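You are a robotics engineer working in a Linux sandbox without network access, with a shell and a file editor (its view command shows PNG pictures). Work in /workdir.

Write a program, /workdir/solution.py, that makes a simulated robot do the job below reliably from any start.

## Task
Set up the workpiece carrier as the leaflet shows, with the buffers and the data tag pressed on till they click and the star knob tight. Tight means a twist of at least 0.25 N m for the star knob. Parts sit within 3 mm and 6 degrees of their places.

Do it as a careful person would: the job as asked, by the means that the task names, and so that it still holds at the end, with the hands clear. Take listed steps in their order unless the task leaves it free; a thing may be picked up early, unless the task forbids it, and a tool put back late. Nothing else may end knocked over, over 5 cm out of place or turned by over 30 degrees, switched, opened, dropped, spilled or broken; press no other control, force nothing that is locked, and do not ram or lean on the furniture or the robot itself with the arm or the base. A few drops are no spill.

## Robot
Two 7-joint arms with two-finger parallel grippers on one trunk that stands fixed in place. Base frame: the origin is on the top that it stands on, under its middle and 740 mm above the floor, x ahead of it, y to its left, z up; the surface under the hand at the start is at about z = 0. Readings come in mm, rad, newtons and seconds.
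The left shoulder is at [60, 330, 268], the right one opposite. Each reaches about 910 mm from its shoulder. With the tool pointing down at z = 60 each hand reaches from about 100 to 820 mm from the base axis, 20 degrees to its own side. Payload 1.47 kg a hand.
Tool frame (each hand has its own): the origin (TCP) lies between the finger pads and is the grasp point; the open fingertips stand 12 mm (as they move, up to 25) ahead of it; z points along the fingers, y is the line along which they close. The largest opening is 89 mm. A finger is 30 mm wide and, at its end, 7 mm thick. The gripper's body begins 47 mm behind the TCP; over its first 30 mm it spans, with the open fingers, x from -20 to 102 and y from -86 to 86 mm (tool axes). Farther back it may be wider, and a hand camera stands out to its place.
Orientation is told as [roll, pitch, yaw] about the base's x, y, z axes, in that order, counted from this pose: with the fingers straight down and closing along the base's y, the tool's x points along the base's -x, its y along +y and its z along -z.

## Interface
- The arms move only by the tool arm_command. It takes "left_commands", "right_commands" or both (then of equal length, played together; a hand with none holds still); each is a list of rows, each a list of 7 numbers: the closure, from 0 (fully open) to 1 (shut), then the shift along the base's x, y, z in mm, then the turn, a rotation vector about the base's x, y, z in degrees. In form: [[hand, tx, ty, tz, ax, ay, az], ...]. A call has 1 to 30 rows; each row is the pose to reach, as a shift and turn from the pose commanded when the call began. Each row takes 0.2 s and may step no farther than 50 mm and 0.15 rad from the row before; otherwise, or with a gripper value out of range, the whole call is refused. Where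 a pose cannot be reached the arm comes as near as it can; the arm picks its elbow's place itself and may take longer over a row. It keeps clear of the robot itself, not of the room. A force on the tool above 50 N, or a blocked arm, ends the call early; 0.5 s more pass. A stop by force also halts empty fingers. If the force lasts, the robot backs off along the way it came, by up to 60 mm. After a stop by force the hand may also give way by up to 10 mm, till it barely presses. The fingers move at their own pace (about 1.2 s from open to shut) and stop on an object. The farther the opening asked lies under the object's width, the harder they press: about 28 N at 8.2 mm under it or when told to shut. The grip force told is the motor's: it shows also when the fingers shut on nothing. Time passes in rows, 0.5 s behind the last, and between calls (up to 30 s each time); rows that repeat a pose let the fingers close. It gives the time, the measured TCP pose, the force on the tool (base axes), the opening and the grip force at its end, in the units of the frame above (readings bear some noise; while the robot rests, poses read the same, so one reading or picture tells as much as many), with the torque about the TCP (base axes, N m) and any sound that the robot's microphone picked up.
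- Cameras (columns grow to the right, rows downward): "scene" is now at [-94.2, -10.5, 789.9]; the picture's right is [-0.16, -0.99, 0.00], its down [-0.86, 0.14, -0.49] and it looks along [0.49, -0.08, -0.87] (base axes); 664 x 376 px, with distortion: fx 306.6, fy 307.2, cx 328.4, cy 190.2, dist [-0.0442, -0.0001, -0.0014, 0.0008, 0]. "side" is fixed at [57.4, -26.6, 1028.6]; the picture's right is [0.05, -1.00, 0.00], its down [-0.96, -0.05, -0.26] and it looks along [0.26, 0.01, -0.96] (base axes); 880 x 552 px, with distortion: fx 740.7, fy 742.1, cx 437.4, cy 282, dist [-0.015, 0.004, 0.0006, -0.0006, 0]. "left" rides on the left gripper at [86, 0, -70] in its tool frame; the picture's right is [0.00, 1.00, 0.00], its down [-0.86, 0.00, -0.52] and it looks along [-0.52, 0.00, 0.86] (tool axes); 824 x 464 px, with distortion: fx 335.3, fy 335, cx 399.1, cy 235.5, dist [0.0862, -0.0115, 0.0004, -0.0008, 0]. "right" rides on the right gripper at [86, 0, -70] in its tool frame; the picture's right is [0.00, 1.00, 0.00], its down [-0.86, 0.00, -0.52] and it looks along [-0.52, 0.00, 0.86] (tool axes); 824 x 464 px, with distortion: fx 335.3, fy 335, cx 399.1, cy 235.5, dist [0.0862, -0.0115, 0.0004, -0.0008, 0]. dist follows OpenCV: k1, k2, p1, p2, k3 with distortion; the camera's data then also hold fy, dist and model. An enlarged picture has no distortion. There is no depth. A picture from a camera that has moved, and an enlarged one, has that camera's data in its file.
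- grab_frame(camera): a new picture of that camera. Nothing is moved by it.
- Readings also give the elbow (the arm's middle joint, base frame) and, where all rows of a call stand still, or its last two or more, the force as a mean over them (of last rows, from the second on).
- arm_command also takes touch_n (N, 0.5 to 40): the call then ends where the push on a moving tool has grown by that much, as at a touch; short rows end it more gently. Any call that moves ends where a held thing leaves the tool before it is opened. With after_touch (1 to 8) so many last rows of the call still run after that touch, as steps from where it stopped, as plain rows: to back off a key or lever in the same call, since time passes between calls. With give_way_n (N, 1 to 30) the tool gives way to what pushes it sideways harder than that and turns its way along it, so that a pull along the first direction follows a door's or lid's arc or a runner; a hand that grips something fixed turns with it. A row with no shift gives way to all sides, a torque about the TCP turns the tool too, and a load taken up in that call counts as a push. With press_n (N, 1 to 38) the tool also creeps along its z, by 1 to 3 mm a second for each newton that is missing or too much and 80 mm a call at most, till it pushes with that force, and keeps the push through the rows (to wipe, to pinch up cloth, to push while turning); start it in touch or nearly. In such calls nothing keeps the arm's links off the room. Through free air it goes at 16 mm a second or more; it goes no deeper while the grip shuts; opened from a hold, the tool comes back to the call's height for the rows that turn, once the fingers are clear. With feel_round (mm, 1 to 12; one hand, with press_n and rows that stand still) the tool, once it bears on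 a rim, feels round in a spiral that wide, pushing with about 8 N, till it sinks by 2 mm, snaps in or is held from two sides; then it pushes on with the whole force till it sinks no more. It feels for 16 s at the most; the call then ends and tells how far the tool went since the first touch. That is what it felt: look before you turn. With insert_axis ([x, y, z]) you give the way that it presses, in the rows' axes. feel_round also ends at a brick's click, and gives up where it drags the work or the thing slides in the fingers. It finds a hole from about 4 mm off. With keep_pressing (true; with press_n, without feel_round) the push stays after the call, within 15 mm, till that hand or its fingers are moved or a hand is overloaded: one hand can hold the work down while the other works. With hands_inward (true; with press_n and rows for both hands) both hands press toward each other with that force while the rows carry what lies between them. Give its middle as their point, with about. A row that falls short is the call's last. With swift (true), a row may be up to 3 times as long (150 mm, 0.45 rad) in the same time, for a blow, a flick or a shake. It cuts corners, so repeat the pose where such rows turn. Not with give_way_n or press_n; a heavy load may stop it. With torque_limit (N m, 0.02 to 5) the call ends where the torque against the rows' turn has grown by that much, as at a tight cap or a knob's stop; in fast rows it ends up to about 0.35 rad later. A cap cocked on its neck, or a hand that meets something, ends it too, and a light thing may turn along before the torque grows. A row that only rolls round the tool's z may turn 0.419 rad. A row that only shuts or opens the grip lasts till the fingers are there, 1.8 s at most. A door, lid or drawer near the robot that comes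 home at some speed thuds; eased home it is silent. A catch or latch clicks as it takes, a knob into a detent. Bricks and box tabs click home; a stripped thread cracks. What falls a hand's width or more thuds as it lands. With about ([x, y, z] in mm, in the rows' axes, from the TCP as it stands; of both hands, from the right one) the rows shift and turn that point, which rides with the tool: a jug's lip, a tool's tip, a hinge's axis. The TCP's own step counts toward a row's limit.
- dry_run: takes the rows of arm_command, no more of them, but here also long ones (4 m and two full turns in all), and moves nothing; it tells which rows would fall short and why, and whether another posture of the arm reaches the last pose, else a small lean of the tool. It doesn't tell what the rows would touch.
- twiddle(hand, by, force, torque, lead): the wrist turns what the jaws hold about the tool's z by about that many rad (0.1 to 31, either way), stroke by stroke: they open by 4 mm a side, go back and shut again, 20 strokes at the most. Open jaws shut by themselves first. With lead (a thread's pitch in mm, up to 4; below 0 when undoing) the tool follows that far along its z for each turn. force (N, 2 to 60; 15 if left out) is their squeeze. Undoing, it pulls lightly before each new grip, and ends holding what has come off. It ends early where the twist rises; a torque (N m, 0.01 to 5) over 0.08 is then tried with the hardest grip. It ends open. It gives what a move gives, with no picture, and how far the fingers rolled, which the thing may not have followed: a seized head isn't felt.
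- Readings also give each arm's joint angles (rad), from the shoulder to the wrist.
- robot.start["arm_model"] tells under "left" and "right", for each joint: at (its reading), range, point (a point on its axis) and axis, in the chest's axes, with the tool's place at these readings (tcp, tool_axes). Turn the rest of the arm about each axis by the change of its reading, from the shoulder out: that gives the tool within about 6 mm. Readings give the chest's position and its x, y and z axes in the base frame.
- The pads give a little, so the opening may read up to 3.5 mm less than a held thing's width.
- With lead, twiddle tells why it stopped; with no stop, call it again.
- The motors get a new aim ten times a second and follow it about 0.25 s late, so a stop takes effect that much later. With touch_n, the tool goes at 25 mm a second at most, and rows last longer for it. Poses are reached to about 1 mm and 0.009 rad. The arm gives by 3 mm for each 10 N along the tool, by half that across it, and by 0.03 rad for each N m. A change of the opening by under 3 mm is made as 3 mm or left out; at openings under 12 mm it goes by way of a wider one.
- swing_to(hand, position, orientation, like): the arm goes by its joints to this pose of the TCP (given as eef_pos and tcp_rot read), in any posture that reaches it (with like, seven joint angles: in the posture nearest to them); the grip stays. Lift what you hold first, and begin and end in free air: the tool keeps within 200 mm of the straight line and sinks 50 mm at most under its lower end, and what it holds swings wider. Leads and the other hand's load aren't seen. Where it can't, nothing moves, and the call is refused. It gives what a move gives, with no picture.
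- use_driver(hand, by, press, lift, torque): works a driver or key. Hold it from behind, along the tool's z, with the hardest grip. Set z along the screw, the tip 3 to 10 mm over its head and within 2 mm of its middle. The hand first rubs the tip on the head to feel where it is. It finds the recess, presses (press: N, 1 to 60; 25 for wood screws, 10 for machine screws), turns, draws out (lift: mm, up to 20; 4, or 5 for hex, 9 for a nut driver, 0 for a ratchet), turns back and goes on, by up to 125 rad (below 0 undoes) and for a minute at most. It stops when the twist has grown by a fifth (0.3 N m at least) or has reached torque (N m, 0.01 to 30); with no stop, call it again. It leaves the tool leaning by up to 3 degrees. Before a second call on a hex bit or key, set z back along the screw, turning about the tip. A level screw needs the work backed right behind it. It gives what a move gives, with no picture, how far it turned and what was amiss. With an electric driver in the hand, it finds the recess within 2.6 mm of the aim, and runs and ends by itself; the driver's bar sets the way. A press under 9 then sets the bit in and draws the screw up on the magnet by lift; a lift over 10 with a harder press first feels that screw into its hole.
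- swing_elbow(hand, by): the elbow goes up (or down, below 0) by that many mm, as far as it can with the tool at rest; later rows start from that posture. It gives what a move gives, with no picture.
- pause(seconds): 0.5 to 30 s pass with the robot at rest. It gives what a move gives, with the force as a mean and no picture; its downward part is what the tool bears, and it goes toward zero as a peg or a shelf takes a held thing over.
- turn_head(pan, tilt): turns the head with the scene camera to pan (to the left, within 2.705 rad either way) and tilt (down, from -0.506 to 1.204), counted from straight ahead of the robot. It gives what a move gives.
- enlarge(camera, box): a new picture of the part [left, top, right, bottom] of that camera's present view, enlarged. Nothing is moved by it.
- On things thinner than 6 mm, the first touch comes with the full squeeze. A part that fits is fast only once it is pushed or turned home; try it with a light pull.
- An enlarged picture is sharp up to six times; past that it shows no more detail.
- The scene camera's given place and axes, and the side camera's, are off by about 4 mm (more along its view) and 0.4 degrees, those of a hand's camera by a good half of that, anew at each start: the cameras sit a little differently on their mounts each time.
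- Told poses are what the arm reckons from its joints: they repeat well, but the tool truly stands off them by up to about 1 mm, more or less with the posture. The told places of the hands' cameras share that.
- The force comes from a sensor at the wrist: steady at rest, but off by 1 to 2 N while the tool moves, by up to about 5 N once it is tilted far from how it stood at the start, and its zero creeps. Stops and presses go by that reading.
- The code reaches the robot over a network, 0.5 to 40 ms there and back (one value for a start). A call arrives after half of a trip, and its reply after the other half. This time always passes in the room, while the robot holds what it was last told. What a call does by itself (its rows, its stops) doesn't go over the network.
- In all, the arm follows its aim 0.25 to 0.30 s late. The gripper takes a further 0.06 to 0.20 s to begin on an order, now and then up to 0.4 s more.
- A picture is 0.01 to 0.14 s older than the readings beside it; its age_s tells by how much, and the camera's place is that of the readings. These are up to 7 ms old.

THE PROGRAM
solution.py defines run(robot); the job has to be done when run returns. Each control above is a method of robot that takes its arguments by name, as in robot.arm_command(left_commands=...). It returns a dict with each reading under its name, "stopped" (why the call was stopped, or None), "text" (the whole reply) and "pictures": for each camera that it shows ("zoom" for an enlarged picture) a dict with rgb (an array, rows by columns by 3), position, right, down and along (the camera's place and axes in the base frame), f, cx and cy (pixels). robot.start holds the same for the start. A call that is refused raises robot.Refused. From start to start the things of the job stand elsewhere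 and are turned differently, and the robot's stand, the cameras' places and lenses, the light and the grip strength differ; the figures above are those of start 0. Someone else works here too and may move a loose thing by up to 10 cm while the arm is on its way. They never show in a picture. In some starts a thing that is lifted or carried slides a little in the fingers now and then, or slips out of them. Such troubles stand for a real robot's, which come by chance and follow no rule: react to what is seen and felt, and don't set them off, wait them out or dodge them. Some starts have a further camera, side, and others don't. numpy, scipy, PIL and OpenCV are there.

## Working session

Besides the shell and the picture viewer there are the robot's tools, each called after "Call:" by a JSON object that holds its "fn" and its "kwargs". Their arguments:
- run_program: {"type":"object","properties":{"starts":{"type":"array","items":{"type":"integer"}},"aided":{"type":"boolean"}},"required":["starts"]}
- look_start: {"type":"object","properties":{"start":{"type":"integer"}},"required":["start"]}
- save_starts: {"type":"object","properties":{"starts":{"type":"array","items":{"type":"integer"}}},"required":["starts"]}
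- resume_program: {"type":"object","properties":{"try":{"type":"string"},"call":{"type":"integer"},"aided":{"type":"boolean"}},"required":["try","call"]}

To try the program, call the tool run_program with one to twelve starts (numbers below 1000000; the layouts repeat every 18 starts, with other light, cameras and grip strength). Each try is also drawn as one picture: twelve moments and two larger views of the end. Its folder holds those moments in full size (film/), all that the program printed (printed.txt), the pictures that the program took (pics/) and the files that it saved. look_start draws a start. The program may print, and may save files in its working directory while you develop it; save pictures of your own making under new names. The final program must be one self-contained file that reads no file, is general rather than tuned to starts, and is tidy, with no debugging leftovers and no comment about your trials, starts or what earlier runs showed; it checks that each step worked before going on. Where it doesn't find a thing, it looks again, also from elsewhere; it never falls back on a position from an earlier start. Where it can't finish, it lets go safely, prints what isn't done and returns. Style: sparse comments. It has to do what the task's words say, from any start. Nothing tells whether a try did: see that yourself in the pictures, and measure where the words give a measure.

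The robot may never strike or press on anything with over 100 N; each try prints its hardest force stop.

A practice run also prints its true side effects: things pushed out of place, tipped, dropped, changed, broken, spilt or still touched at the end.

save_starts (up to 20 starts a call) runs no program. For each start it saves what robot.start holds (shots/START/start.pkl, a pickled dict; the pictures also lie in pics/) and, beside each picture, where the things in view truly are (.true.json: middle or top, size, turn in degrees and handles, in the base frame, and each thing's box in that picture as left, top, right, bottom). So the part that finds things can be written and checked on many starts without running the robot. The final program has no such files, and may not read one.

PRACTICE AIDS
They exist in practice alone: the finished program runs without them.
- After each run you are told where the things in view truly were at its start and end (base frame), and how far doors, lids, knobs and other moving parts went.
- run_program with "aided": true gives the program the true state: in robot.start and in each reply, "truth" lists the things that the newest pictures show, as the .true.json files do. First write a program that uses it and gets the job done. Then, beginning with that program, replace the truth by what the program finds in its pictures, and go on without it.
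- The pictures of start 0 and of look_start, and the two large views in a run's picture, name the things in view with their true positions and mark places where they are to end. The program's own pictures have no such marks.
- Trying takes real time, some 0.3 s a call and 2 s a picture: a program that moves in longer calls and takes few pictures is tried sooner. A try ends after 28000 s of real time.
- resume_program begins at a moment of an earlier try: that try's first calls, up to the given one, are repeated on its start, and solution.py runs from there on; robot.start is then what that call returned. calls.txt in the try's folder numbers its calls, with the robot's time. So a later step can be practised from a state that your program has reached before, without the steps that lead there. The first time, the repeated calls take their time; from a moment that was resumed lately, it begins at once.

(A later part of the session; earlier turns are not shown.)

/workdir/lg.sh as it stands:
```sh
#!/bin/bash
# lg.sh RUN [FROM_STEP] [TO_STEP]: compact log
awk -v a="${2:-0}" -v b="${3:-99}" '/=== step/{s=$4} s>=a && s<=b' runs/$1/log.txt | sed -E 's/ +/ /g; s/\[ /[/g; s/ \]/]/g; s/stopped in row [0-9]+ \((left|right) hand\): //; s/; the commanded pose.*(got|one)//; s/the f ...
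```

Call:
{"fn": "run_program", "kwargs": {"starts": [144,145,146,148,150,151,153,154,156,158,159,161]}}

```text
start 144: the program ran to its end; ended at 1111 s after 571 calls; force stops 0; side effects: none; picture: runs/042_start144/film.png
truly, at the start (base frame, mm): carrier plate middle [361.0, -41.0, 39.0], turned -159.0 degrees; brass bush middle [365.0, -225.0, 22.0], turned -90.0 degrees; thin locating pin middle [247.0, -249.0, 27.0], turned -136.0 degrees; brass bush middle [365.0, -345.0, 22.0], turned -90.0 degrees; thick locating pin middle [266.0, -128.0, 11.0], turned 1.0 degrees; nest plate middle [435.0, -285.0, 38.0], turned -90.0 degrees; thick washer middle [310.0, 220.0, 16.0], turned -90.0 degrees; corner buffer middle [369.0, 301.0, 22.0], turned -126.0 degrees; corner buffer middle [445.0, 110.0, 17.0], turned 106.0 degrees; corner buffer middle [295.0, 313.0, 22.0], turned 112.0 degrees; corner buffer middle [259.0, 112.0, 17.0], turned -34.0 degrees; star knob middle [461.0, 177.0, 26.0], turned -86.0 degrees; data tag middle [368.0, 130.0, 19.0], turned -127.0 degrees; buffer board middle [370.0, 220.0, 9.0], turned -90.0 degrees; leaflet middle [617.0, -94.0, 133.0], turned -89.0 degrees; pin board middle [370.0, -285.0, 15.0], turned -90.0 degrees
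truly, at the end (base frame, mm): carrier plate middle [362.0, -42.0, 39.0], turned -159.0 degrees; brass bush middle [329.0, -54.0, 17.0], turned -58.0 degrees; thin locating pin middle [396.0, -29.0, 37.0], turned 126.0 degrees; brass bush middle [396.0, -29.0, 18.0], turned -47.0 degrees; thick locating pin middle [328.0, -54.0, 37.0], turned -115.0 degrees; nest plate middle [362.0, -41.0, 49.0], turned -159.0 degrees; thick washer middle [363.0, -41.0, 61.0], turned -175.0 degrees; corner buffer middle [463.0, -72.0, 30.0], turned -133.0 degrees; corner buffer middle [418.0, 48.0, 30.0], turned 99.0 degrees; corner buffer middle [306.0, -131.0, 30.0], turned 35.0 degrees; corner buffer middle [261.0, -11.0, 30.0], turned 134.0 degrees; star knob middle [362.0, -42.0, 79.0], turned -178.0 degrees; data tag middle [342.0, 12.0, 27.0], turned -147.0 degrees; orange wiper middle [352.0, 507.0, 19.0], its own corners [[253.0, 486.0, 26.0], [265.0, 563.0, 1.0], [451.0, 606.0, 1.0], [323.0, 463.0, 10.0]], 28% lying open; pin board middle [370.0, -286.0, 15.0], turned -90.0 degrees; blue t-shirt middle [571.0, 526.0, 46.0], its own corners (two of the hem, then the upper outer ends) [[473.0, 569.0, 2.0], [505.0, 551.0, 1.0], [474.0, 486.0, 31.0], [475.0, 501.0, 4.0]], the middle of its top edge [630.0, 505.0, 79.0], 13% lying open
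test drop; looking again
test drop; looking again
test drop; looking again
test drop; looking again

start 145: the program ran to its end; ended at 1357 s after 651 calls; force stops 0; side effects: none; picture: runs/042_start145/film.png
truly, at the start (base frame, mm): carrier plate middle [328.0, -94.0, 39.0], turned 3.0 degrees; brass bush middle [200.0, -442.0, 12.0], turned 135.0 degrees; thin locating pin middle [249.0, -225.0, 27.0], turned -118.0 degrees; brass bush middle [327.0, -421.0, 22.0], turned -92.0 degrees; thick locating pin middle [271.0, -388.0, 32.0], turned -92.0 degrees; nest plate middle [399.0, -363.0, 38.0], turned -92.0 degrees; thick washer middle [288.0, 64.0, 14.0], turned -108.0 degrees; corner buffer middle [382.0, 221.0, 22.0], turned 97.0 degrees; corner buffer middle [400.0, 93.0, 22.0], turned 145.0 degrees; corner buffer middle [320.0, 187.0, 22.0], turned 162.0 degrees; corner buffer middle [306.0, 261.0, 22.0], turned -143.0 degrees; star knob middle [441.0, 210.0, 14.0], turned 23.0 degrees; data tag middle [267.0, 179.0, 19.0], turned -85.0 degrees; leaflet middle [569.0, -82.0, 133.0], turned -88.0 degrees; buffer board middle [323.0, 169.0, 9.0], turned -83.0 degrees; pin board middle [334.0, -361.0, 15.0], turned -92.0 degrees
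truly, at the end (base frame, mm): carrier plate middle [328.0, -95.0, 39.0], turned 3.0 degrees; brass bush middle [-12.0, -573.0, 14.0], turned 16.0 degrees; thin locating pin middle [249.0, -225.0, 27.0], turned -118.0 degrees; brass bush middle [292.0, -98.0, 18.0], turned -42.0 degrees; thick locating pin middle [271.0, -388.0, 32.0], turned -92.0 degrees; nest plate middle [399.0, -363.0, 38.0], turned -92.0 degrees; thick washer middle [288.0, 64.0, 14.0], turned -107.0 degrees; corner buffer middle [409.0, -27.0, 30.0], turned 76.0 degrees; corner buffer middle [416.0, -155.0, 30.0], turned 46.0 degrees; corner buffer middle [248.0, -164.0, 30.0], turned 149.0 degrees; corner buffer middle [241.0, -36.0, 30.0], turned 158.0 degrees; star knob middle [441.0, 210.0, 14.0], turned 23.0 degrees; data tag middle [331.0, -152.0, 27.0], turned -95.0 degrees; orange wiper middle [302.0, 457.0, 19.0], its own corners [[203.0, 436.0, 26.0], [215.0, 513.0, 1.0], [401.0, 556.0, 1.0], [273.0, 413.0, 10.0]], 28% lying open; pin board middle [334.0, -361.0, 15.0], turned -92.0 degrees; blue t-shirt middle [521.0, 476.0, 46.0], its own corners (two of the hem, then the upper outer ends) [[423.0, 519.0, 2.0], [455.0, 501.0, 1.0], [424.0, 436.0, 31.0], [425.0, 451.0, 4.0]], the middle of its top edge [580.0, 455.0, 79.0], 13% lying open
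test drop; looking again
test drop; looking again
test drop; looking again
test drop; looking again
the bush is not where it was seen; looking again
no bush is in sight; looking again
no bush is in sight; looking again
no bush is in sight; looking again
no bush is in sight; looking again
no bush is in sight; looking again
no bush is in sight; looking again
no bush is in sight; looking again
no bush is in sight; looking again
no bush is in sight; looking again
no bush is in sight; looking again
no bush is in sight; looking again
not done: bush, thin pin, thick pin, nest, washer, knob

start 146: the program ran to its end; ended at 1187 s after 616 calls; force stops 0; side effects: none; picture: runs/042_start146/film.png
truly, at the start (base frame, mm): carrier plate middle [340.0, -18.0, 39.0], turned 161.0 degrees; brass bush middle [308.0, -399.0, 12.0], turned 81.0 degrees; thin locating pin middle [198.0, -316.0, 27.0], turned 140.0 degrees; brass bush middle [445.0, -313.0, 12.0], turned -7.0 degrees; thick locating pin middle [309.0, -173.0, 27.0], turned -99.0 degrees; nest plate middle [385.0, -285.0, 38.0], turned -90.0 degrees; thick washer middle [275.0, 258.0, 16.0], turned -98.0 degrees; corner buffer middle [419.0, 328.0, 22.0], turned 99.0 degrees; corner buffer middle [441.0, 161.0, 19.0], turned -109.0 degrees; corner buffer middle [341.0, 295.0, 22.0], turned 82.0 degrees; corner buffer middle [328.0, 174.0, 22.0], turned -52.0 degrees; star knob middle [260.0, 175.0, 26.0], turned 174.0 degrees; data tag middle [283.0, 318.0, 19.0], turned 82.0 degrees; leaflet middle [577.0, -39.0, 133.0], turned -91.0 degrees; buffer board middle [335.0, 250.0, 9.0], turned -98.0 degrees; orange wiper middle [302.0, 507.0, 19.0], its own corners [[203.0, 486.0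, 26.0], [215.0, 563.0, 1.0], [401.0, 606.0, 1.0], [273.0, 463.0, 10.0]], 28% lying open
truly, at the end (base frame, mm): carrier plate middle [340.0, -18.0, 39.0], turned 161.0 degrees; brass bush middle [374.0, -29.0, 18.0], turned -146.0 degrees; thin locating pin middle [374.0, -29.0, 37.0], turned -75.0 degrees; brass bush middle [306.0, -6.0, 17.0], turned -10.0 degrees; thick locating pin middle [306.0, -6.0, 37.0], turned -70.0 degrees; nest plate middle [340.0, -18.0, 49.0], turned 161.0 degrees; thick washer middle [340.0, -18.0, 61.0], turned 176.0 degrees; corner buffer middle [440.0, 15.0, 30.0], turned 77.0 degrees; corner buffer middle [281.0, 70.0, 30.0], turned -136.0 degrees; corner buffer middle [399.0, -106.0, 30.0], turned 42.0 degrees; corner buffer middle [240.0, -51.0, 30.0], turned -75.0 degrees; star knob middle [340.0, -18.0, 79.0], turned 113.0 degrees; data tag middle [358.0, 36.0, 27.0], turned 96.0 degrees; orange wiper middle [302.0, 507.0, 19.0], its own corners [[203.0, 486.0, 26.0], [215.0, 563.0, 1.0], [401.0, 606.0, 1.0], [273.0, 463.0, 10.0]], 28% lying open; blue t-shirt middle [521.0, 526.0, 46.0], its own corners (two of the hem, then the upper outer ends) [[423.0, 569.0, 2.0], [455.0, 551.0, 1.0], [424.0, 486.0, 31.0], [425.0, 501.0, 4.0]], the middle of its top edge [580.0, 505.0, 79.0], 13% lying open; pin board middle [320.0, -285.0, 15.0], turned -90.0 degrees
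test drop; looking again
test drop; looking again
test drop; looking again
test drop; looking again

start 148: the program ran to its end; ended at 1528 s after 781 calls; force stops 1, the hardest at 50 N; side effects: none; picture: runs/042_start148/film.png
truly, at the start (base frame, mm): carrier plate middle [276.0, 15.0, 39.0], turned -94.0 degrees; brass bush middle [253.0, -99.0, 18.0], turned 170.0 degrees; thin locating pin middle [483.0, -280.0, 11.0], turned -64.0 degrees; brass bush middle [238.0, -388.0, 12.0], turned 50.0 degrees; thick locating pin middle [143.0, -228.0, 11.0], turned 87.0 degrees; nest plate middle [385.0, -235.0, 38.0], turned -90.0 degrees; thick washer middle [355.0, 171.0, 14.0], turned 116.0 degrees; corner buffer middle [373.0, 363.0, 22.0], turned 95.0 degrees; corner buffer middle [445.0, 209.0, 16.0], turned 107.0 degrees; corner buffer middle [310.0, 281.0, 22.0], turned -99.0 degrees; corner buffer middle [409.0, 302.0, 22.0], turned -76.0 degrees; star knob middle [239.0, 206.0, 26.0], turned 104.0 degrees; data tag middle [260.0, 330.0, 19.0], turned 90.0 degrees; leaflet middle [571.0, -58.0, 133.0], turned -91.0 degrees; buffer board middle [320.0, 270.0, 9.0], turned -90.0 degrees; pin board middle [320.0, -235.0, 15.0], turned -90.0 degrees
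truly, at the end (base frame, mm): carrier plate middle [276.0, 15.0, 39.0], turned -94.0 degrees; brass bush middle [279.0, 51.0, 18.0], turned -45.0 degrees; thin locating pin middle [279.0, 51.0, 37.0], turned 74.0 degrees; brass bush middle [274.0, -21.0, 17.0], turned -167.0 degrees; thick locating pin middle [274.0, -21.0, 37.0], turned 85.0 degrees; nest plate middle [277.0, 15.0, 49.0], turned -94.0 degrees; thick washer middle [276.0, 16.0, 61.0], turned -47.0 degrees; corner buffer middle [218.0, 103.0, 30.0], turned 35.0 degrees; corner buffer middle [206.0, -65.0, 30.0], turned 6.0 degrees; corner buffer middle [334.0, -73.0, 30.0], turned -148.0 degrees; corner buffer middle [345.0, 94.0, 30.0], turned -111.0 degrees; star knob middle [276.0, 15.0, 79.0], turned 48.0 degrees; data tag middle [219.0, 19.0, 27.0], turned 3.0 degrees; orange wiper middle [302.0, 557.0, 19.0], its own corners [[203.0, 536.0, 26.0], [215.0, 613.0, 1.0], [401.0, 656.0, 1.0], [273.0, 512.0, 10.0]], 28% lying open; blue t-shirt middle [522.0, 576.0, 46.0], its own corners (two of the hem, then the upper outer ends) [[423.0, 619.0, 2.0], [455.0, 600.0, 1.0], [425.0, 536.0, 31.0], [425.0, 551.0, 4.0]], the middle of its top edge [580.0, 554.0, 79.0], 13% lying open; buffer board middle [320.0, 270.0, 9.0], turned -90.0 degrees
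test drop; looking again
test drop; looking again
test drop; looking again
test drop; looking again

start 150: the program ran to its end; ended at 1282 s after 663 calls; force stops 0; side effects: none; picture: runs/042_start150/film.png
truly, at the start (base frame, mm): carrier plate middle [334.0, -46.0, 39.0], turned 15.0 degrees; brass bush middle [482.0, -317.0, 12.0], turned 86.0 degrees; thin locating pin middle [161.0, -179.0, 11.0], turned 80.0 degrees; brass bush middle [311.0, -352.0, 22.0], turned -92.0 degrees; thick locating pin middle [255.0, -320.0, 32.0], turned -92.0 degrees; nest plate middle [383.0, -294.0, 38.0], turned -92.0 degrees; thick washer middle [251.0, 220.0, 16.0], turned -94.0 degrees; corner buffer middle [401.0, 203.0, 22.0], turned 30.0 degrees; corner buffer middle [388.0, 121.0, 22.0], turned 49.0 degrees; corner buffer middle [355.0, 304.0, 22.0], turned 120.0 degrees; corner buffer middle [312.0, 204.0, 22.0], turned 90.0 degrees; star knob middle [247.0, 160.0, 26.0], turned 86.0 degrees; data tag middle [256.0, 279.0, 19.0], turned 86.0 degrees; leaflet middle [570.0, -52.0, 133.0], turned -92.0 degrees; buffer board middle [311.0, 215.0, 9.0], turned -94.0 degrees; blue t-shirt middle [522.0, 526.0, 46.0], its own corners (two of the hem, then the upper outer ends) [[423.0, 569.0, 2.0], [455.0, 550.0, 1.0], [425.0, 486.0, 31.0], [425.0, 501.0, 4.0]], the middle of its top edge [580.0, 504.0, 79.0], 13% lying open
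truly, at the end (base frame, mm): carrier plate middle [333.0, -45.0, 39.0], turned 16.0 degrees; brass bush middle [368.0, -35.0, 17.0], turned -178.0 degrees; thin locating pin middle [299.0, -54.0, 37.0], turned 65.0 degrees; brass bush middle [299.0, -54.0, 18.0], turned -74.0 degrees; thick locating pin middle [369.0, -35.0, 37.0], turned -170.0 degrees; nest plate middle [334.0, -45.0, 49.0], turned 16.0 degrees; thick washer middle [333.0, -45.0, 61.0], turned -74.0 degrees; corner buffer middle [235.0, -6.0, 30.0], turned -12.0 degrees; corner buffer middle [397.0, 40.0, 30.0], turned 38.0 degrees; corner buffer middle [431.0, -84.0, 30.0], turned 31.0 degrees; corner buffer middle [269.0, -129.0, 30.0], turned 37.0 degrees; star knob middle [333.0, -45.0, 79.0], turned 137.0 degrees; data tag middle [348.0, -99.0, 27.0], turned 147.0 degrees; orange wiper middle [302.0, 507.0, 19.0], its own corners [[203.0, 486.0, 26.0], [215.0, 563.0, 1.0], [401.0, 606.0, 1.0], [273.0, 462.0, 10.0]], 28% lying open; pin board middle [318.0, -292.0, 15.0], turned -92.0 degrees; blue t-shirt middle [522.0, 526.0, 46.0], its own corners (two of the hem, then the upper outer ends) [[423.0, 569.0, 2.0], [455.0, 550.0, 1.0], [425.0, 486.0, 31.0], [425.0, 501.0, 4.0]], the middle of its top edge [580.0, 504.0, 79.0], 13% lying open
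test drop; looking again
test drop; looking again
test drop; looking again
test drop; looking again
test drop; looking again

start 151: the program ran to its end; ended at 1234 s after 646 calls; force stops 0; side effects: none; picture: runs/042_start151/film.png
truly, at the start (base frame, mm): carrier plate middle [270.0, -44.0, 39.0], turned -23.0 degrees; brass bush middle [326.0, -222.0, 22.0], turned -87.0 degrees; thin locating pin middle [199.0, -376.0, 27.0], turned -138.0 degrees; brass bush middle [331.0, -342.0, 22.0], turned -87.0 degrees; thick locating pin middle [195.0, -233.0, 27.0], turned 172.0 degrees; nest plate middle [398.0, -279.0, 38.0], turned -87.0 degrees; thick washer middle [365.0, 320.0, 13.0], turned 28.0 degrees; corner buffer middle [394.0, 112.0, 17.0], turned 26.0 degrees; corner buffer middle [428.0, 241.0, 22.0], turned 141.0 degrees; corner buffer middle [330.0, 240.0, 22.0], turned -149.0 degrees; corner buffer middle [320.0, 175.0, 22.0], turned 90.0 degrees; star knob middle [232.0, 165.0, 26.0], turned 0.0 degrees; data tag middle [245.0, 289.0, 19.0], turned -53.0 degrees; leaflet middle [575.0, -35.0, 133.0], turned -87.0 degrees; buffer board middle [320.0, 220.0, 9.0], turned -90.0 degrees; orange wiper middle [302.0, 507.0, 19.0], its own corners [[203.0, 486.0, 26.0], [215.0, 563.0, 1.0], [401.0, 606.0, 1.0], [273.0, 463.0, 10.0]], 28% lying open
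truly, at the end (base frame, mm): carrier plate middle [271.0, -44.0, 39.0], turned -23.0 degrees; brass bush middle [238.0, -30.0, 18.0], turned -6.0 degrees; thin locating pin middle [238.0, -29.0, 37.0], turned -106.0 degrees; brass bush middle [305.0, -58.0, 17.0], turned -91.0 degrees; thick locating pin middle [304.0, -58.0, 37.0], turned -168.0 degrees; nest plate middle [271.0, -43.0, 49.0], turned -23.0 degrees; thick washer middle [271.0, -44.0, 61.0], turned 75.0 degrees; corner buffer middle [323.0, -136.0, 30.0], turned -31.0 degrees; corner buffer middle [218.0, 48.0, 30.0], turned 80.0 degrees; corner buffer middle [169.0, -70.0, 30.0], turned 150.0 degrees; corner buffer middle [373.0, -18.0, 30.0], turned 69.0 degrees; star knob middle [271.0, -44.0, 79.0], turned -57.0 degrees; data tag middle [249.0, -96.0, 27.0], turned 93.0 degrees; orange wiper middle [302.0, 507.0, 19.0], its own corners [[203.0, 486.0, 26.0], [215.0, 563.0, 1.0], [401.0, 606.0, 1.0], [273.0, 463.0, 10.0]], 28% lying open; blue t-shirt middle [521.0, 526.0, 46.0], its own corners (two of the hem, then the upper outer ends) [[423.0, 569.0, 2.0], [455.0, 551.0, 1.0], [424.0, 486.0, 31.0], [425.0, 501.0, 4.0]], the middle of its top edge [580.0, 505.0, 79.0], 13% lying open; pin board middle [334.0, -282.0, 15.0], turned -87.0 degrees
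test drop; looking again
test drop; looking again
test drop; looking again
test drop; looking again
test drop; looking again

start 153: the program ran to its end; ended at 1935 s after 999 calls; force stops 0; side effects: none; picture: runs/042_start153/film.png
truly, at the start (base frame, mm): carrier plate middle [262.0, -34.0, 39.0], turned 64.0 degrees; brass bush middle [326.0, -234.0, 22.0], turned -81.0 degrees; thin locating pin middle [165.0, -299.0, 11.0], turned 99.0 degrees; brass bush middle [345.0, -353.0, 22.0], turned -81.0 degrees; thick locating pin middle [366.0, -449.0, 11.0], turned 10.0 degrees; nest plate middle [405.0, -282.0, 38.0], turned -81.0 degrees; thick washer middle [262.0, 254.0, 16.0], turned -91.0 degrees; corner buffer middle [388.0, 296.0, 22.0], turned 89.0 degrees; corner buffer middle [417.0, 225.0, 22.0], turned -67.0 degrees; corner buffer middle [332.0, 160.0, 22.0], turned -81.0 degrees; corner buffer middle [350.0, 233.0, 22.0], turned 29.0 degrees; star knob middle [266.0, 170.0, 26.0], turned 70.0 degrees; data tag middle [263.0, 314.0, 19.0], turned 89.0 degrees; leaflet middle [585.0, -30.0, 133.0], turned -90.0 degrees; buffer board middle [322.0, 253.0, 9.0], turned -91.0 degrees; blue t-shirt middle [522.0, 526.0, 46.0], its own corners (two of the hem, then the upper outer ends) [[423.0, 569.0, 2.0], [455.0, 550.0, 1.0], [425.0, 486.0, 31.0], [425.0, 501.0, 4.0]], the middle of its top edge [580.0, 504.0, 79.0], 13% lying open
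truly, at the end (base frame, mm): carrier plate middle [261.0, -35.0, 39.0], turned 62.0 degrees; brass bush middle [278.0, -3.0, 17.0], turned -47.0 degrees; thin locating pin middle [244.0, -66.0, 37.0], turned 170.0 degrees; brass bush middle [245.0, -67.0, 18.0], turned -12.0 degrees; thick locating pin middle [277.0, -2.0, 37.0], turned 113.0 degrees; nest plate middle [261.0, -35.0, 49.0], turned 62.0 degrees; thick washer middle [262.0, -34.0, 61.0], turned -131.0 degrees; corner buffer middle [357.0, 10.0, 30.0], turned 167.0 degrees; corner buffer middle [279.0, -139.0, 30.0], turned -98.0 degrees; corner buffer middle [243.0, 69.0, 30.0], turned -101.0 degrees; corner buffer middle [165.0, -80.0, 30.0], turned -33.0 degrees; star knob middle [261.0, -35.0, 79.0], turned 155.0 degrees; data tag middle [312.0, -61.0, 27.0], turned 148.0 degrees; orange wiper middle [302.0, 507.0, 19.0], its own corners [[203.0, 486.0, 26.0], [215.0, 563.0, 1.0], [401.0, 606.0, 1.0], [273.0, 462.0, 10.0]], 28% lying open; blue t-shirt middle [522.0, 526.0, 46.0], its own corners (two of the hem, then the upper outer ends) [[423.0, 569.0, 2.0], [455.0, 550.0, 1.0], [425.0, 486.0, 31.0], [425.0, 501.0, 4.0]], the middle of its top edge [580.0, 504.0, 79.0], 13% lying open; pin board middle [341.0, -292.0, 15.0], turned -81.0 degrees
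test drop; looking again
test drop; looking again
test drop; looking again
test drop; looking again
test drop; looking again
the nest is not where it was seen; looking again
the nest is not where it was seen; looking again
the nest is not where it was seen; looking again
the nest is not where it was seen; looking again
the nest is not where it was seen; looking again
the nest is not where it was seen; looking again
the nest is not where it was seen; looking again
test drop; looking again

start 154: the program ran to its end; ended at 1448 s after 730 calls; force stops 0; side effects: none; picture: runs/042_start154/film.png
truly, at the start (base frame, mm): carrier plate middle [296.0, 7.0, 39.0], turned 98.0 degrees; brass bush middle [395.0, -111.0, 12.0], turned 110.0 degrees; thin locating pin middle [208.0, -205.0, 32.0], turned -90.0 degrees; brass bush middle [265.0, -295.0, 22.0], turned -90.0 degrees; thick locating pin middle [160.0, -349.0, 27.0], turned 120.0 degrees; nest plate middle [335.0, -235.0, 38.0], turned -90.0 degrees; thick washer middle [395.0, 311.0, 10.0], turned 87.0 degrees; corner buffer middle [391.0, 177.0, 18.0], turned -91.0 degrees; corner buffer middle [392.0, 236.0, 17.0], turned 83.0 degrees; corner buffer middle [352.0, 376.0, 17.0], turned -41.0 degrees; corner buffer middle [295.0, 249.0, 22.0], turned 154.0 degrees; star knob middle [241.0, 154.0, 15.0], turned 118.0 degrees; data tag middle [249.0, 317.0, 19.0], turned -33.0 degrees; leaflet middle [536.0, 34.0, 133.0], turned -90.0 degrees; blue t-shirt middle [472.0, 576.0, 46.0], its own corners (two of the hem, then the upper outer ends) [[373.0, 619.0, 2.0], [405.0, 600.0, 1.0], [375.0, 536.0, 31.0], [375.0, 551.0, 4.0]], the middle of its top edge [530.0, 554.0, 79.0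], 13% lying open; buffer board middle [270.0, 270.0, 9.0], turned -90.0 degrees
truly, at the end (base frame, mm): carrier plate middle [296.0, 7.0, 39.0], turned 98.0 degrees; brass bush middle [290.0, 43.0, 17.0], turned -89.0 degrees; thin locating pin middle [301.0, -29.0, 37.0], turned -95.0 degrees; brass bush middle [301.0, -29.0, 18.0], turned 7.0 degrees; thick locating pin middle [290.0, 42.0, 37.0], turned -44.0 degrees; nest plate middle [296.0, 6.0, 49.0], turned 98.0 degrees; thick washer middle [296.0, 7.0, 61.0], turned -90.0 degrees; corner buffer middle [371.0, -67.0, 30.0], turned 145.0 degrees; corner buffer middle [347.0, 99.0, 30.0], turned 7.0 degrees; corner buffer middle [244.0, -85.0, 30.0], turned 134.0 degrees; corner buffer middle [220.0, 81.0, 30.0], turned 77.0 degrees; star knob middle [296.0, 7.0, 79.0], turned -5.0 degrees; data tag middle [352.0, 15.0, 27.0], turned 54.0 degrees; orange wiper middle [252.0, 557.0, 19.0], its own corners [[153.0, 536.0, 26.0], [165.0, 613.0, 1.0], [351.0, 656.0, 1.0], [223.0, 512.0, 10.0]], 28% lying open; blue t-shirt middle [472.0, 576.0, 46.0], its own corners (two of the hem, then the upper outer ends) [[373.0, 619.0, 2.0], [405.0, 600.0, 1.0], [375.0, 536.0, 31.0], [375.0, 551.0, 4.0]], the middle of its top edge [530.0, 554.0, 79.0], 13% lying open; buffer board middle [270.0, 270.0, 9.0], turned -90.0 degrees
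test drop; looking again
test drop; looking again
test drop; looking again
stopped in row 8 (right hand): the held thing left the tool; looking again
test drop; looking again
test drop; looking again

start 156: the program ran to its end; ended at 1246 s after 855 calls; force stops 0; side effects: none; picture: runs/042_start156/film.png
truly, at the start (base frame, mm): carrier plate middle [289.0, 23.0, 39.0], turned -91.0 degrees; brass bush middle [278.0, -178.0, 22.0], turned -89.0 degrees; thin locating pin middle [222.0, -209.0, 32.0], turned -89.0 degrees; brass bush middle [280.0, -298.0, 22.0], turned -89.0 degrees; thick locating pin middle [197.0, -104.0, 11.0], turned 176.0 degrees; nest plate middle [349.0, -237.0, 38.0], turned -89.0 degrees; thick washer middle [224.0, 155.0, 4.0], turned -87.0 degrees; corner buffer middle [367.0, 357.0, 22.0], turned 125.0 degrees; corner buffer middle [347.0, 176.0, 22.0], turned 125.0 degrees; corner buffer middle [358.0, 290.0, 22.0], turned 63.0 degrees; corner buffer middle [270.0, 225.0, 22.0], turned 90.0 degrees; star knob middle [172.0, 219.0, 26.0], turned 167.0 degrees; data tag middle [266.0, 283.0, 19.0], turned -155.0 degrees; leaflet middle [520.0, 65.0, 133.0], turned -90.0 degrees; buffer board middle [270.0, 270.0, 9.0], turned -90.0 degrees; pin board middle [284.0, -238.0, 15.0], turned -89.0 degrees
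truly, at the end (base frame, mm): carrier plate middle [289.0, 23.0, 39.0], turned -92.0 degrees; brass bush middle [288.0, -13.0, 17.0], turned -73.0 degrees; thin locating pin middle [291.0, 59.0, 37.0], turned -150.0 degrees; brass bush middle [291.0, 59.0, 18.0], turned -49.0 degrees; thick locating pin middle [288.0, -13.0, 37.0], turned -148.0 degrees; nest plate middle [290.0, 24.0, 49.0], turned -92.0 degrees; thick washer middle [290.0, 24.0, 61.0], turned -90.0 degrees; corner buffer middle [228.0, 109.0, 30.0], turned 58.0 degrees; corner buffer middle [351.0, -63.0, 30.0], turned 89.0 degrees; corner buffer middle [356.0, 105.0, 30.0], turned 9.0 degrees; corner buffer middle [223.0, -59.0, 30.0], turned 48.0 degrees; star knob middle [289.0, 23.0, 79.0], turned 114.0 degrees; data tag middle [232.0, 24.0, 27.0], turned -64.0 degrees; orange wiper middle [252.0, 557.0, 19.0], its own corners [[153.0, 536.0, 26.0], [165.0, 613.0, 1.0], [351.0, 656.0, 1.0], [223.0, 513.0, 10.0]], 28% lying open; blue t-shirt middle [471.0, 576.0, 46.0], its own corners (two of the hem, then the upper outer ends) [[373.0, 619.0, 2.0], [405.0, 601.0, 1.0], [374.0, 536.0, 31.0], [375.0, 551.0, 4.0]], the middle of its top edge [530.0, 555.0, 79.0], 13% lying open; buffer board middle [270.0, 270.0, 9.0], turned -90.0 degrees
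test drop; looking again
test drop; looking again
test drop; looking again
test drop; looking again

start 158: the program ran to its end; ended at 1803 s after 881 calls; force stops 0; side effects: none; picture: runs/042_start158/film.png
truly, at the start (base frame, mm): carrier plate middle [234.0, 65.0, 39.0], turned -88.0 degrees; brass bush middle [98.0, -133.0, 12.0], turned -27.0 degrees; thin locating pin middle [213.0, -70.0, 27.0], turned 124.0 degrees; brass bush middle [441.0, -158.0, 12.0], turned 84.0 degrees; thick locating pin middle [200.0, -366.0, 11.0], turned 172.0 degrees; nest plate middle [330.0, -208.0, 38.0], turned -97.0 degrees; thick washer middle [295.0, 227.0, 10.0], turned -123.0 degrees; corner buffer middle [355.0, 425.0, 22.0], turned -32.0 degrees; corner buffer middle [348.0, 296.0, 22.0], turned 111.0 degrees; corner buffer middle [374.0, 361.0, 17.0], turned 167.0 degrees; corner buffer middle [214.0, 368.0, 22.0], turned 64.0 degrees; star knob middle [186.0, 228.0, 17.0], turned 61.0 degrees; data tag middle [288.0, 344.0, 19.0], turned 174.0 degrees; leaflet middle [517.0, 104.0, 133.0], turned -90.0 degrees; buffer board middle [253.0, 336.0, 9.0], turned -90.0 degrees; blue t-shirt middle [471.0, 626.0, 46.0], its own corners (two of the hem, then the upper outer ends) [[372.0, 669.0, 2.0], [405.0, 651.0, 1.0], [374.0, 586.0, 31.0], [375.0, 601.0, 4.0]], the middle of its top edge [530.0, 605.0, 79.0], 13% lying open
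truly, at the end (base frame, mm): carrier plate middle [233.0, 65.0, 39.0], turned -88.0 degrees; brass bush middle [235.0, 29.0, 17.0], turned -14.0 degrees; thin locating pin middle [232.0, 101.0, 37.0], turned 127.0 degrees; brass bush middle [232.0, 102.0, 18.0], turned 80.0 degrees; thick locating pin middle [235.0, 29.0, 37.0], turned -37.0 degrees; nest plate middle [233.0, 65.0, 49.0], turned -88.0 degrees; thick washer middle [234.0, 66.0, 61.0], turned -115.0 degrees; corner buffer middle [295.0, 151.0, 30.0], turned -96.0 degrees; corner buffer middle [167.0, 147.0, 30.0], turned 94.0 degrees; corner buffer middle [172.0, -21.0, 30.0], turned 32.0 degrees; corner buffer middle [300.0, -17.0, 30.0], turned -87.0 degrees; star knob middle [233.0, 65.0, 79.0], turned -32.0 degrees; data tag middle [176.0, 63.0, 27.0], turned 64.0 degrees; orange wiper middle [252.0, 607.0, 19.0], its own corners [[153.0, 586.0, 26.0], [165.0, 663.0, 1.0], [351.0, 706.0, 1.0], [223.0, 563.0, 10.0]], 28% lying open; buffer board middle [253.0, 336.0, 9.0], turned -90.0 degrees; blue t-shirt middle [471.0, 626.0, 46.0], its own corners (two of the hem, then the upper outer ends) [[372.0, 669.0, 2.0], [405.0, 651.0, 1.0], [374.0, 586.0, 31.0], [375.0, 601.0, 4.0]], the middle of its top edge [530.0, 605.0, 79.0], 13% lying open
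the buffer has moved; looking again
test drop; looking again
stopped in row 17 (right hand): the held thing left the tool; looking again
test drop; looking again
stopped in row 2 (right hand): the held thing left the tool; looking again
stopped in row 7 (right hand): the held thing left the tool; looking again
stopped in row 7 (right hand): the held thing left the tool; looking again
test drop; looking again

start 159: the program ran to its end; ended at 1583 s after 833 calls; force stops 0; side effects: none; picture: runs/042_start159/film.png
truly, at the start (base frame, mm): carrier plate middle [296.0, 10.0, 39.0], turned 122.0 degrees; brass bush middle [365.0, -175.0, 22.0], turned -90.0 degrees; thin locating pin middle [194.0, -192.0, 11.0], turned 91.0 degrees; brass bush middle [507.0, -311.0, 14.0], turned 90.0 degrees; thick locating pin middle [247.0, -294.0, 27.0], turned 43.0 degrees; nest plate middle [435.0, -235.0, 38.0], turned -90.0 degrees; thick washer middle [415.0, 171.0, 14.0], turned 161.0 degrees; corner buffer middle [494.0, 224.0, 17.0], turned -99.0 degrees; corner buffer middle [357.0, 338.0, 22.0], turned 3.0 degrees; corner buffer middle [297.0, 312.0, 22.0], turned 177.0 degrees; corner buffer middle [328.0, 234.0, 22.0], turned -114.0 degrees; star knob middle [431.0, 342.0, 26.0], turned -73.0 degrees; data tag middle [275.0, 159.0, 15.0], turned 1.0 degrees; buffer board middle [370.0, 270.0, 9.0], turned -90.0 degrees; leaflet middle [635.0, 20.0, 133.0], turned -90.0 degrees; pin board middle [370.0, -235.0, 15.0], turned -90.0 degrees
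truly, at the end (base frame, mm): carrier plate middle [296.0, 10.0, 39.0], turned 122.0 degrees; brass bush middle [277.0, 40.0, 17.0], turned -45.0 degrees; thin locating pin middle [316.0, -20.0, 37.0], turned -39.0 degrees; brass bush middle [316.0, -20.0, 18.0], turned -168.0 degrees; thick locating pin middle [277.0, 40.0, 37.0], turned -16.0 degrees; nest plate middle [297.0, 10.0, 49.0], turned 122.0 degrees; thick washer middle [296.0, 10.0, 61.0], turned 167.0 degrees; corner buffer middle [306.0, 115.0, 30.0], turned 177.0 degrees; corner buffer middle [395.0, -27.0, 30.0], turned -98.0 degrees; corner buffer middle [287.0, -95.0, 30.0], turned 101.0 degrees; corner buffer middle [197.0, 47.0, 30.0], turned -134.0 degrees; star knob middle [296.0, 10.0, 79.0], turned 142.0 degrees; data tag middle [345.0, 40.0, 27.0], turned -27.0 degrees; orange wiper middle [352.0, 557.0, 19.0], its own corners [[253.0, 536.0, 26.0], [265.0, 613.0, 1.0], [451.0, 656.0, 1.0], [323.0, 513.0, 10.0]], 28% lying open; buffer board middle [370.0, 270.0, 9.0], turned -90.0 degrees; pin board middle [370.0, -235.0, 15.0], turned -90.0 degrees
test drop; looking again
stopped in row 8 (right hand): the held thing left the tool; looking again
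the bush is not where it was seen; looking again
test drop; looking again
test drop; looking again
test drop; looking again
stopped in row 13 (left hand): the held thing left the tool; looking again
test drop; looking again

start 161: the program ran to its end; ended at 1389 s after 719 calls; force stops 0; side effects: none; picture: runs/042_start161/film.png
truly, at the start (base frame, mm): carrier plate middle [282.0, 16.0, 39.0], turned -92.0 degrees; brass bush middle [442.0, -128.0, 12.0], turned 171.0 degrees; thin locating pin middle [258.0, -205.0, 32.0], turned -90.0 degrees; brass bush middle [315.0, -295.0, 22.0], turned -90.0 degrees; thick locating pin middle [198.0, -307.0, 27.0], turned -68.0 degrees; nest plate middle [385.0, -235.0, 38.0], turned -90.0 degrees; thick washer middle [338.0, 304.0, 16.0], turned -154.0 degrees; corner buffer middle [379.0, 373.0, 19.0], turned 50.0 degrees; corner buffer middle [385.0, 225.0, 22.0], turned 90.0 degrees; corner buffer middle [404.0, 291.0, 22.0], turned -160.0 degrees; corner buffer middle [329.0, 163.0, 17.0], turned 111.0 degrees; star knob middle [260.0, 210.0, 26.0], turned 90.0 degrees; data tag middle [286.0, 361.0, 19.0], turned -163.0 degrees; leaflet middle [579.0, 40.0, 133.0], turned -90.0 degrees; blue t-shirt middle [522.0, 576.0, 46.0], its own corners (two of the hem, then the upper outer ends) [[423.0, 619.0, 2.0], [455.0, 600.0, 1.0], [425.0, 536.0, 31.0], [425.0, 551.0, 4.0]], the middle of its top edge [580.0, 554.0, 79.0], 13% lying open; orange wiper middle [302.0, 557.0, 19.0], its own corners [[203.0, 536.0, 26.0], [215.0, 613.0, 1.0], [401.0, 656.0, 1.0], [273.0, 512.0, 10.0]], 28% lying open
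truly, at the end (base frame, mm): carrier plate middle [283.0, 15.0, 39.0], turned -92.0 degrees; brass bush middle [284.0, 52.0, 18.0], turned 89.0 degrees; thin locating pin middle [284.0, 52.0, 37.0], turned -66.0 degrees; brass bush middle [282.0, -20.0, 18.0], turned -16.0 degrees; thick locating pin middle [282.0, -20.0, 37.0], turned 74.0 degrees; nest plate middle [283.0, 16.0, 49.0], turned -92.0 degrees; thick washer middle [283.0, 16.0, 61.0], turned -148.0 degrees; corner buffer middle [216.0, -66.0, 30.0], turned 44.0 degrees; corner buffer middle [344.0, -71.0, 30.0], turned 55.0 degrees; corner buffer middle [350.0, 97.0, 30.0], turned 138.0 degrees; corner buffer middle [222.0, 101.0, 30.0], turned 160.0 degrees; star knob middle [283.0, 15.0, 79.0], turned -24.0 degrees; data tag middle [226.0, 17.0, 27.0], turned -162.0 degrees; orange wiper middle [302.0, 557.0, 19.0], its own corners [[203.0, 536.0, 26.0], [215.0, 613.0, 1.0], [401.0, 656.0, 1.0], [273.0, 512.0, 10.0]], 28% lying open; blue t-shirt middle [522.0, 576.0, 46.0], its own corners (two of the hem, then the upper outer ends) [[423.0, 619.0, 2.0], [455.0, 600.0, 1.0], [425.0, 536.0, 31.0], [425.0, 551.0, 4.0]], the middle of its top edge [580.0, 554.0, 79.0], 13% lying open; buffer board middle [320.0, 270.0, 9.0], turned -90.0 degrees
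test drop; looking again
test drop; looking again
test drop; looking again
test drop; looking again
test drop; looking again
test drop; looking again
```

```bash
cd /workdir; wc -l src/*.py; W=200 ./lg.sh 042_start153 9 9 | head -80
```

```text
   135 src/a_geometry.py
   114 src/b_things.py
   336 src/c_motion.py
   361 src/d_vision.py
   342 src/e_finding.py
    60 src/exp1.py
    58 src/exp2.py
    34 src/exp3.py
    32 src/exp4.py
    40 src/exphead.py
   290 src/f_planning.py
   214 src/g_cell.py
   351 src/h_job.py
    29 src/kin0.py
    77 src/x_collect.py
    43 src/x_log.py
  2516 total
 974.3 === step 9 nest
 980.5 elbow right [103. -524. 490.] [6. -350. 560.] [22. -388. 558.]
 983.6 inspect nest [405.92 -282.35 37.95] [101, 102] [('nest', 0, 98), ('nest', 0, 98), ('nest', 0, 98), ('nest', 0, 74)] [405.53 -282.54 38.64]
 983.6 plan right 1.86 b 0 w 48 10 final [0. 0. -1.] [263. -35. 66.] [0. 0. -1.]
 985.2 elbow right [-23. -421. 539.] [-21. -323. 554.] [-24. -377. 550.]
 986.8 pregrasp 103 0.86 382 [0.11 -0.12 0.13]
 991.1 down [0.38 -0.25 -0.17] False [405.58 -282.55 38.63] 0
 992.5 shut 48.0 48 [-0.3 -0.8 0.3]
 997.5 DROP nest [315.23 -125.89 114.6] [262.75 -34.53 120.2]
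1000.3 TROUBLE test drop
1006.8 elbow right [-104. -481. 465.] [-63. -258. 529.] [-108. -384. 508.]
1011.5 unflip right [-0.51 -0.68 -0.01 2.31 -0.01 1.51 0.01]
1014.9 elbow left [-135. 334. 493.] [-72. 440. 511.] [-100. 407. 507.]
1027.7 elbow left [-108. 370. 511.] [-64. 257. 528.] [-92. 315. 523.]
1031.4 elbow right [-151. -268. 468.] [-74. -442. 509.] [-111. -391. 504.]
1044.2 elbow right [-103. -350. 516.] [-65. -257. 528.] [-93. -317. 523.]
1044.2 things leaflet 491,-30,132 t0 s0; nest 300,-100,32 t0 s0; carrier 262,-33,9 t0 s78; board B 341,-292,11 t0 s94; board A 322,253,5 t0 s59; knob 267,170,26 t0 s109; washer 262,253,15 t3 s50
1069.2 inspect nest [300.85 -100.12 32.] [108, 109] [('nest', 11, -13), ('nest', 14, -13), ('nest', 37, -16), ('nest', 9, -16)] [298.1 -100.18 29.74]
1069.2 TROUBLE the nest is not where it was seen
1109.1 things leaflet 491,-30,132 t0 s0; nest 321,-132,14 t0 s28; carrier 262,-34,9 t0 s81; board B 341,-292,11 t0 s94; board A 322,253,5 t0 s60; knob 266,170,25 t0 s103; washer 261,254,14 t1 s76
1134.7 inspect nest [321.9 -132.97 14.57] [114, 115] [('nest', 11, 13), ('nest', 8, 8), ('nest', 7, 7), ('nest', 7, 7)] [322.83 -132.56 28.46]
1134.7 TROUBLE the nest is not where it was seen
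1172.9 things leaflet 491,-30,132 t0 s0; nest 321,-132,13 t0 s26; carrier 263,-33,9 t0 s82; board B 341,-292,11 t0 s94; board A 322,253,5 t0 s61; knob 267,170,25 t2 s113; washer 262,254,15 t0 s78
1196.4 inspect nest [321.49 -132.77 13.98] [120, 121] [('nest', 10, 12), ('nest', 10, 8), ('nest', 7, 6), ('nest', 6, 4)] [323.13 -132.87 26.25]
1196.4 TROUBLE the nest is not where it was seen
1206.8 elbow left [-137. 337. 491.] [-74. 442. 509.] [-108. 395. 505.]
1219.6 elbow left [-104. 354. 516.] [-63. 258. 529.] [-90. 311. 524.]
1223.7 elbow right [-134. -344. 493.] [-75. -441. 509.] [-104. -403. 505.]
1237.3 elbow right [-107. -362. 512.] [-65. -257. 528.] [-90. -307. 524.]
1237.3 things leaflet 491,-30,132 t0 s0; nest 321,-126,15 t0 s31; carrier 263,-33,9 t0 s81; board B 341,-292,11 t0 s94; board A 322,253,5 t0 s58; knob 266,170,26 t0 s111; washer 262,254,18 t20 s50
1263.1 inspect nest [321.14 -126.32 15.71] [126, 127] [('nest', 9, 14), ('nest', 8, 13), ('nest', 8, 12), ('nest', 4, -2)] [320.39 -125.21 26.61]
1263.1 TROUBLE the nest is not where it was seen
1303.8 things leaflet 491,-30,132 t0 s0; nest 322,-134,14 t0 s29; carrier 263,-34,9 t0 s81; board B 341,-292,11 t0 s94; board A 322,253,5 t0 s60; knob 267,170,26 t0 s104; washer 262,254,16 t5 s64
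1329.9 inspect nest [322.41 -134.32 14.92] [132, 133] [('nest', 12, 8), ('nest', 7, 7), ('nest', 7, 7), ('nest', 8, 7)] [325.47 -129.72 41.67]
1329.9 TROUBLE the nest is not where it was seen
1368.4 things leaflet 491,-30,132 t0 s0; nest 321,-132,14 t0 s27; carrier 262,-34,9 t0 s82; board B 341,-292,11 t0 s94; board A 322,253,5 t0 s60; knob 267,170,26 t1 s101; washer 262,254,14 t0 s76
1391.6 inspect nest [321.46 -132.86 14.4] [138, 139] [('nest', 11, 13), ('nest', 9, 12), ('nest', 9, 8), ('nest', 7, 7)] [323.2 -132.8 28.39]
1391.6 TROUBLE the nest is not where it was seen
1401.9 elbow left [-138. 332. 491.] [-74. 442. 509.] [-103. 405. 506.]
1414.8 elbow left [-106. 368. 512.] [-65. 257. 528.] [-90. 311. 524.]
1418.2 elbow right [-140. -330. 489.] [-74. -442. 509.] [-108. -399. 504.]
1431.8 elbow right [-104. -360. 515.] [-64. -257. 528.] [-90. -313. 524.]
1431.8 things leaflet 491,-30,132 t0 s0; nest 320,-126,14 t0 s32; carrier 262,-33,9 t0 s81; board B 341,-292,11 t0 s94; board A 322,253,5 t0 s60; knob 266,170,26 t0 s112; washer 262,253,15 t3 s50
1454.9 inspect nest [320.91 -126.26 14.6] [144, 145] [('nest', 11, 13), ('nest', 10, 5), ('nest', 8, 3), ('nest', 6, -3)] [322.94 -132.84 28.22]
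1454.9 TROUBLE the nest is not where it was seen
1493.0 things leaflet 491,-30,132 t0 s0; nest 323,-131,28 t0 s27; carrier 262,-33,9 t0 s81; board B 341,-292,11 t0 s94; board A 322,253,5 t0 s60; knob 267,170,26 t0 s104; washer 262,254,16 t2 s69
1516.8 inspect nest [323.81 -131.15 28.75] [150, 151] [('nest', 18, 37), ('nest', 14, 8), ('nest', 9, -2), ('nest', 10, -3)] [324.02 -132.12 36.62]
1516.8 plan right 1.9 b 0 w 48 10 final [-0.34 -0.06 -0.94] [263. -34. 66.] [0. -0. -1.]
1523.1 pregrasp 152 0.87 386 [0. 0.08 1.16]
1527.4 down [0.01 -0.46 -0.22] False [324.39 -130.35 40.66] 21
1528.6 shut 48.0 48 [-0.6 -0.2 0.6]
1533.6 in hand 0.84 [0.84 0.77 0.77 0.26 0.27 0.77 0.23] [-0.65 0.96 -0.01] 0.5
1533.6 carrier 153 0.84 166 [0.14 -0.83 0.01] -0.1
1541.8 lower 6 [0.06 1.06 0.63] True
1544.0 carrier 154 0.84 314 [0.35 0.89 0.03] -0.02
1544.0 seat nest 0.84 [-0.16 0.06 0.39] 0.1
```

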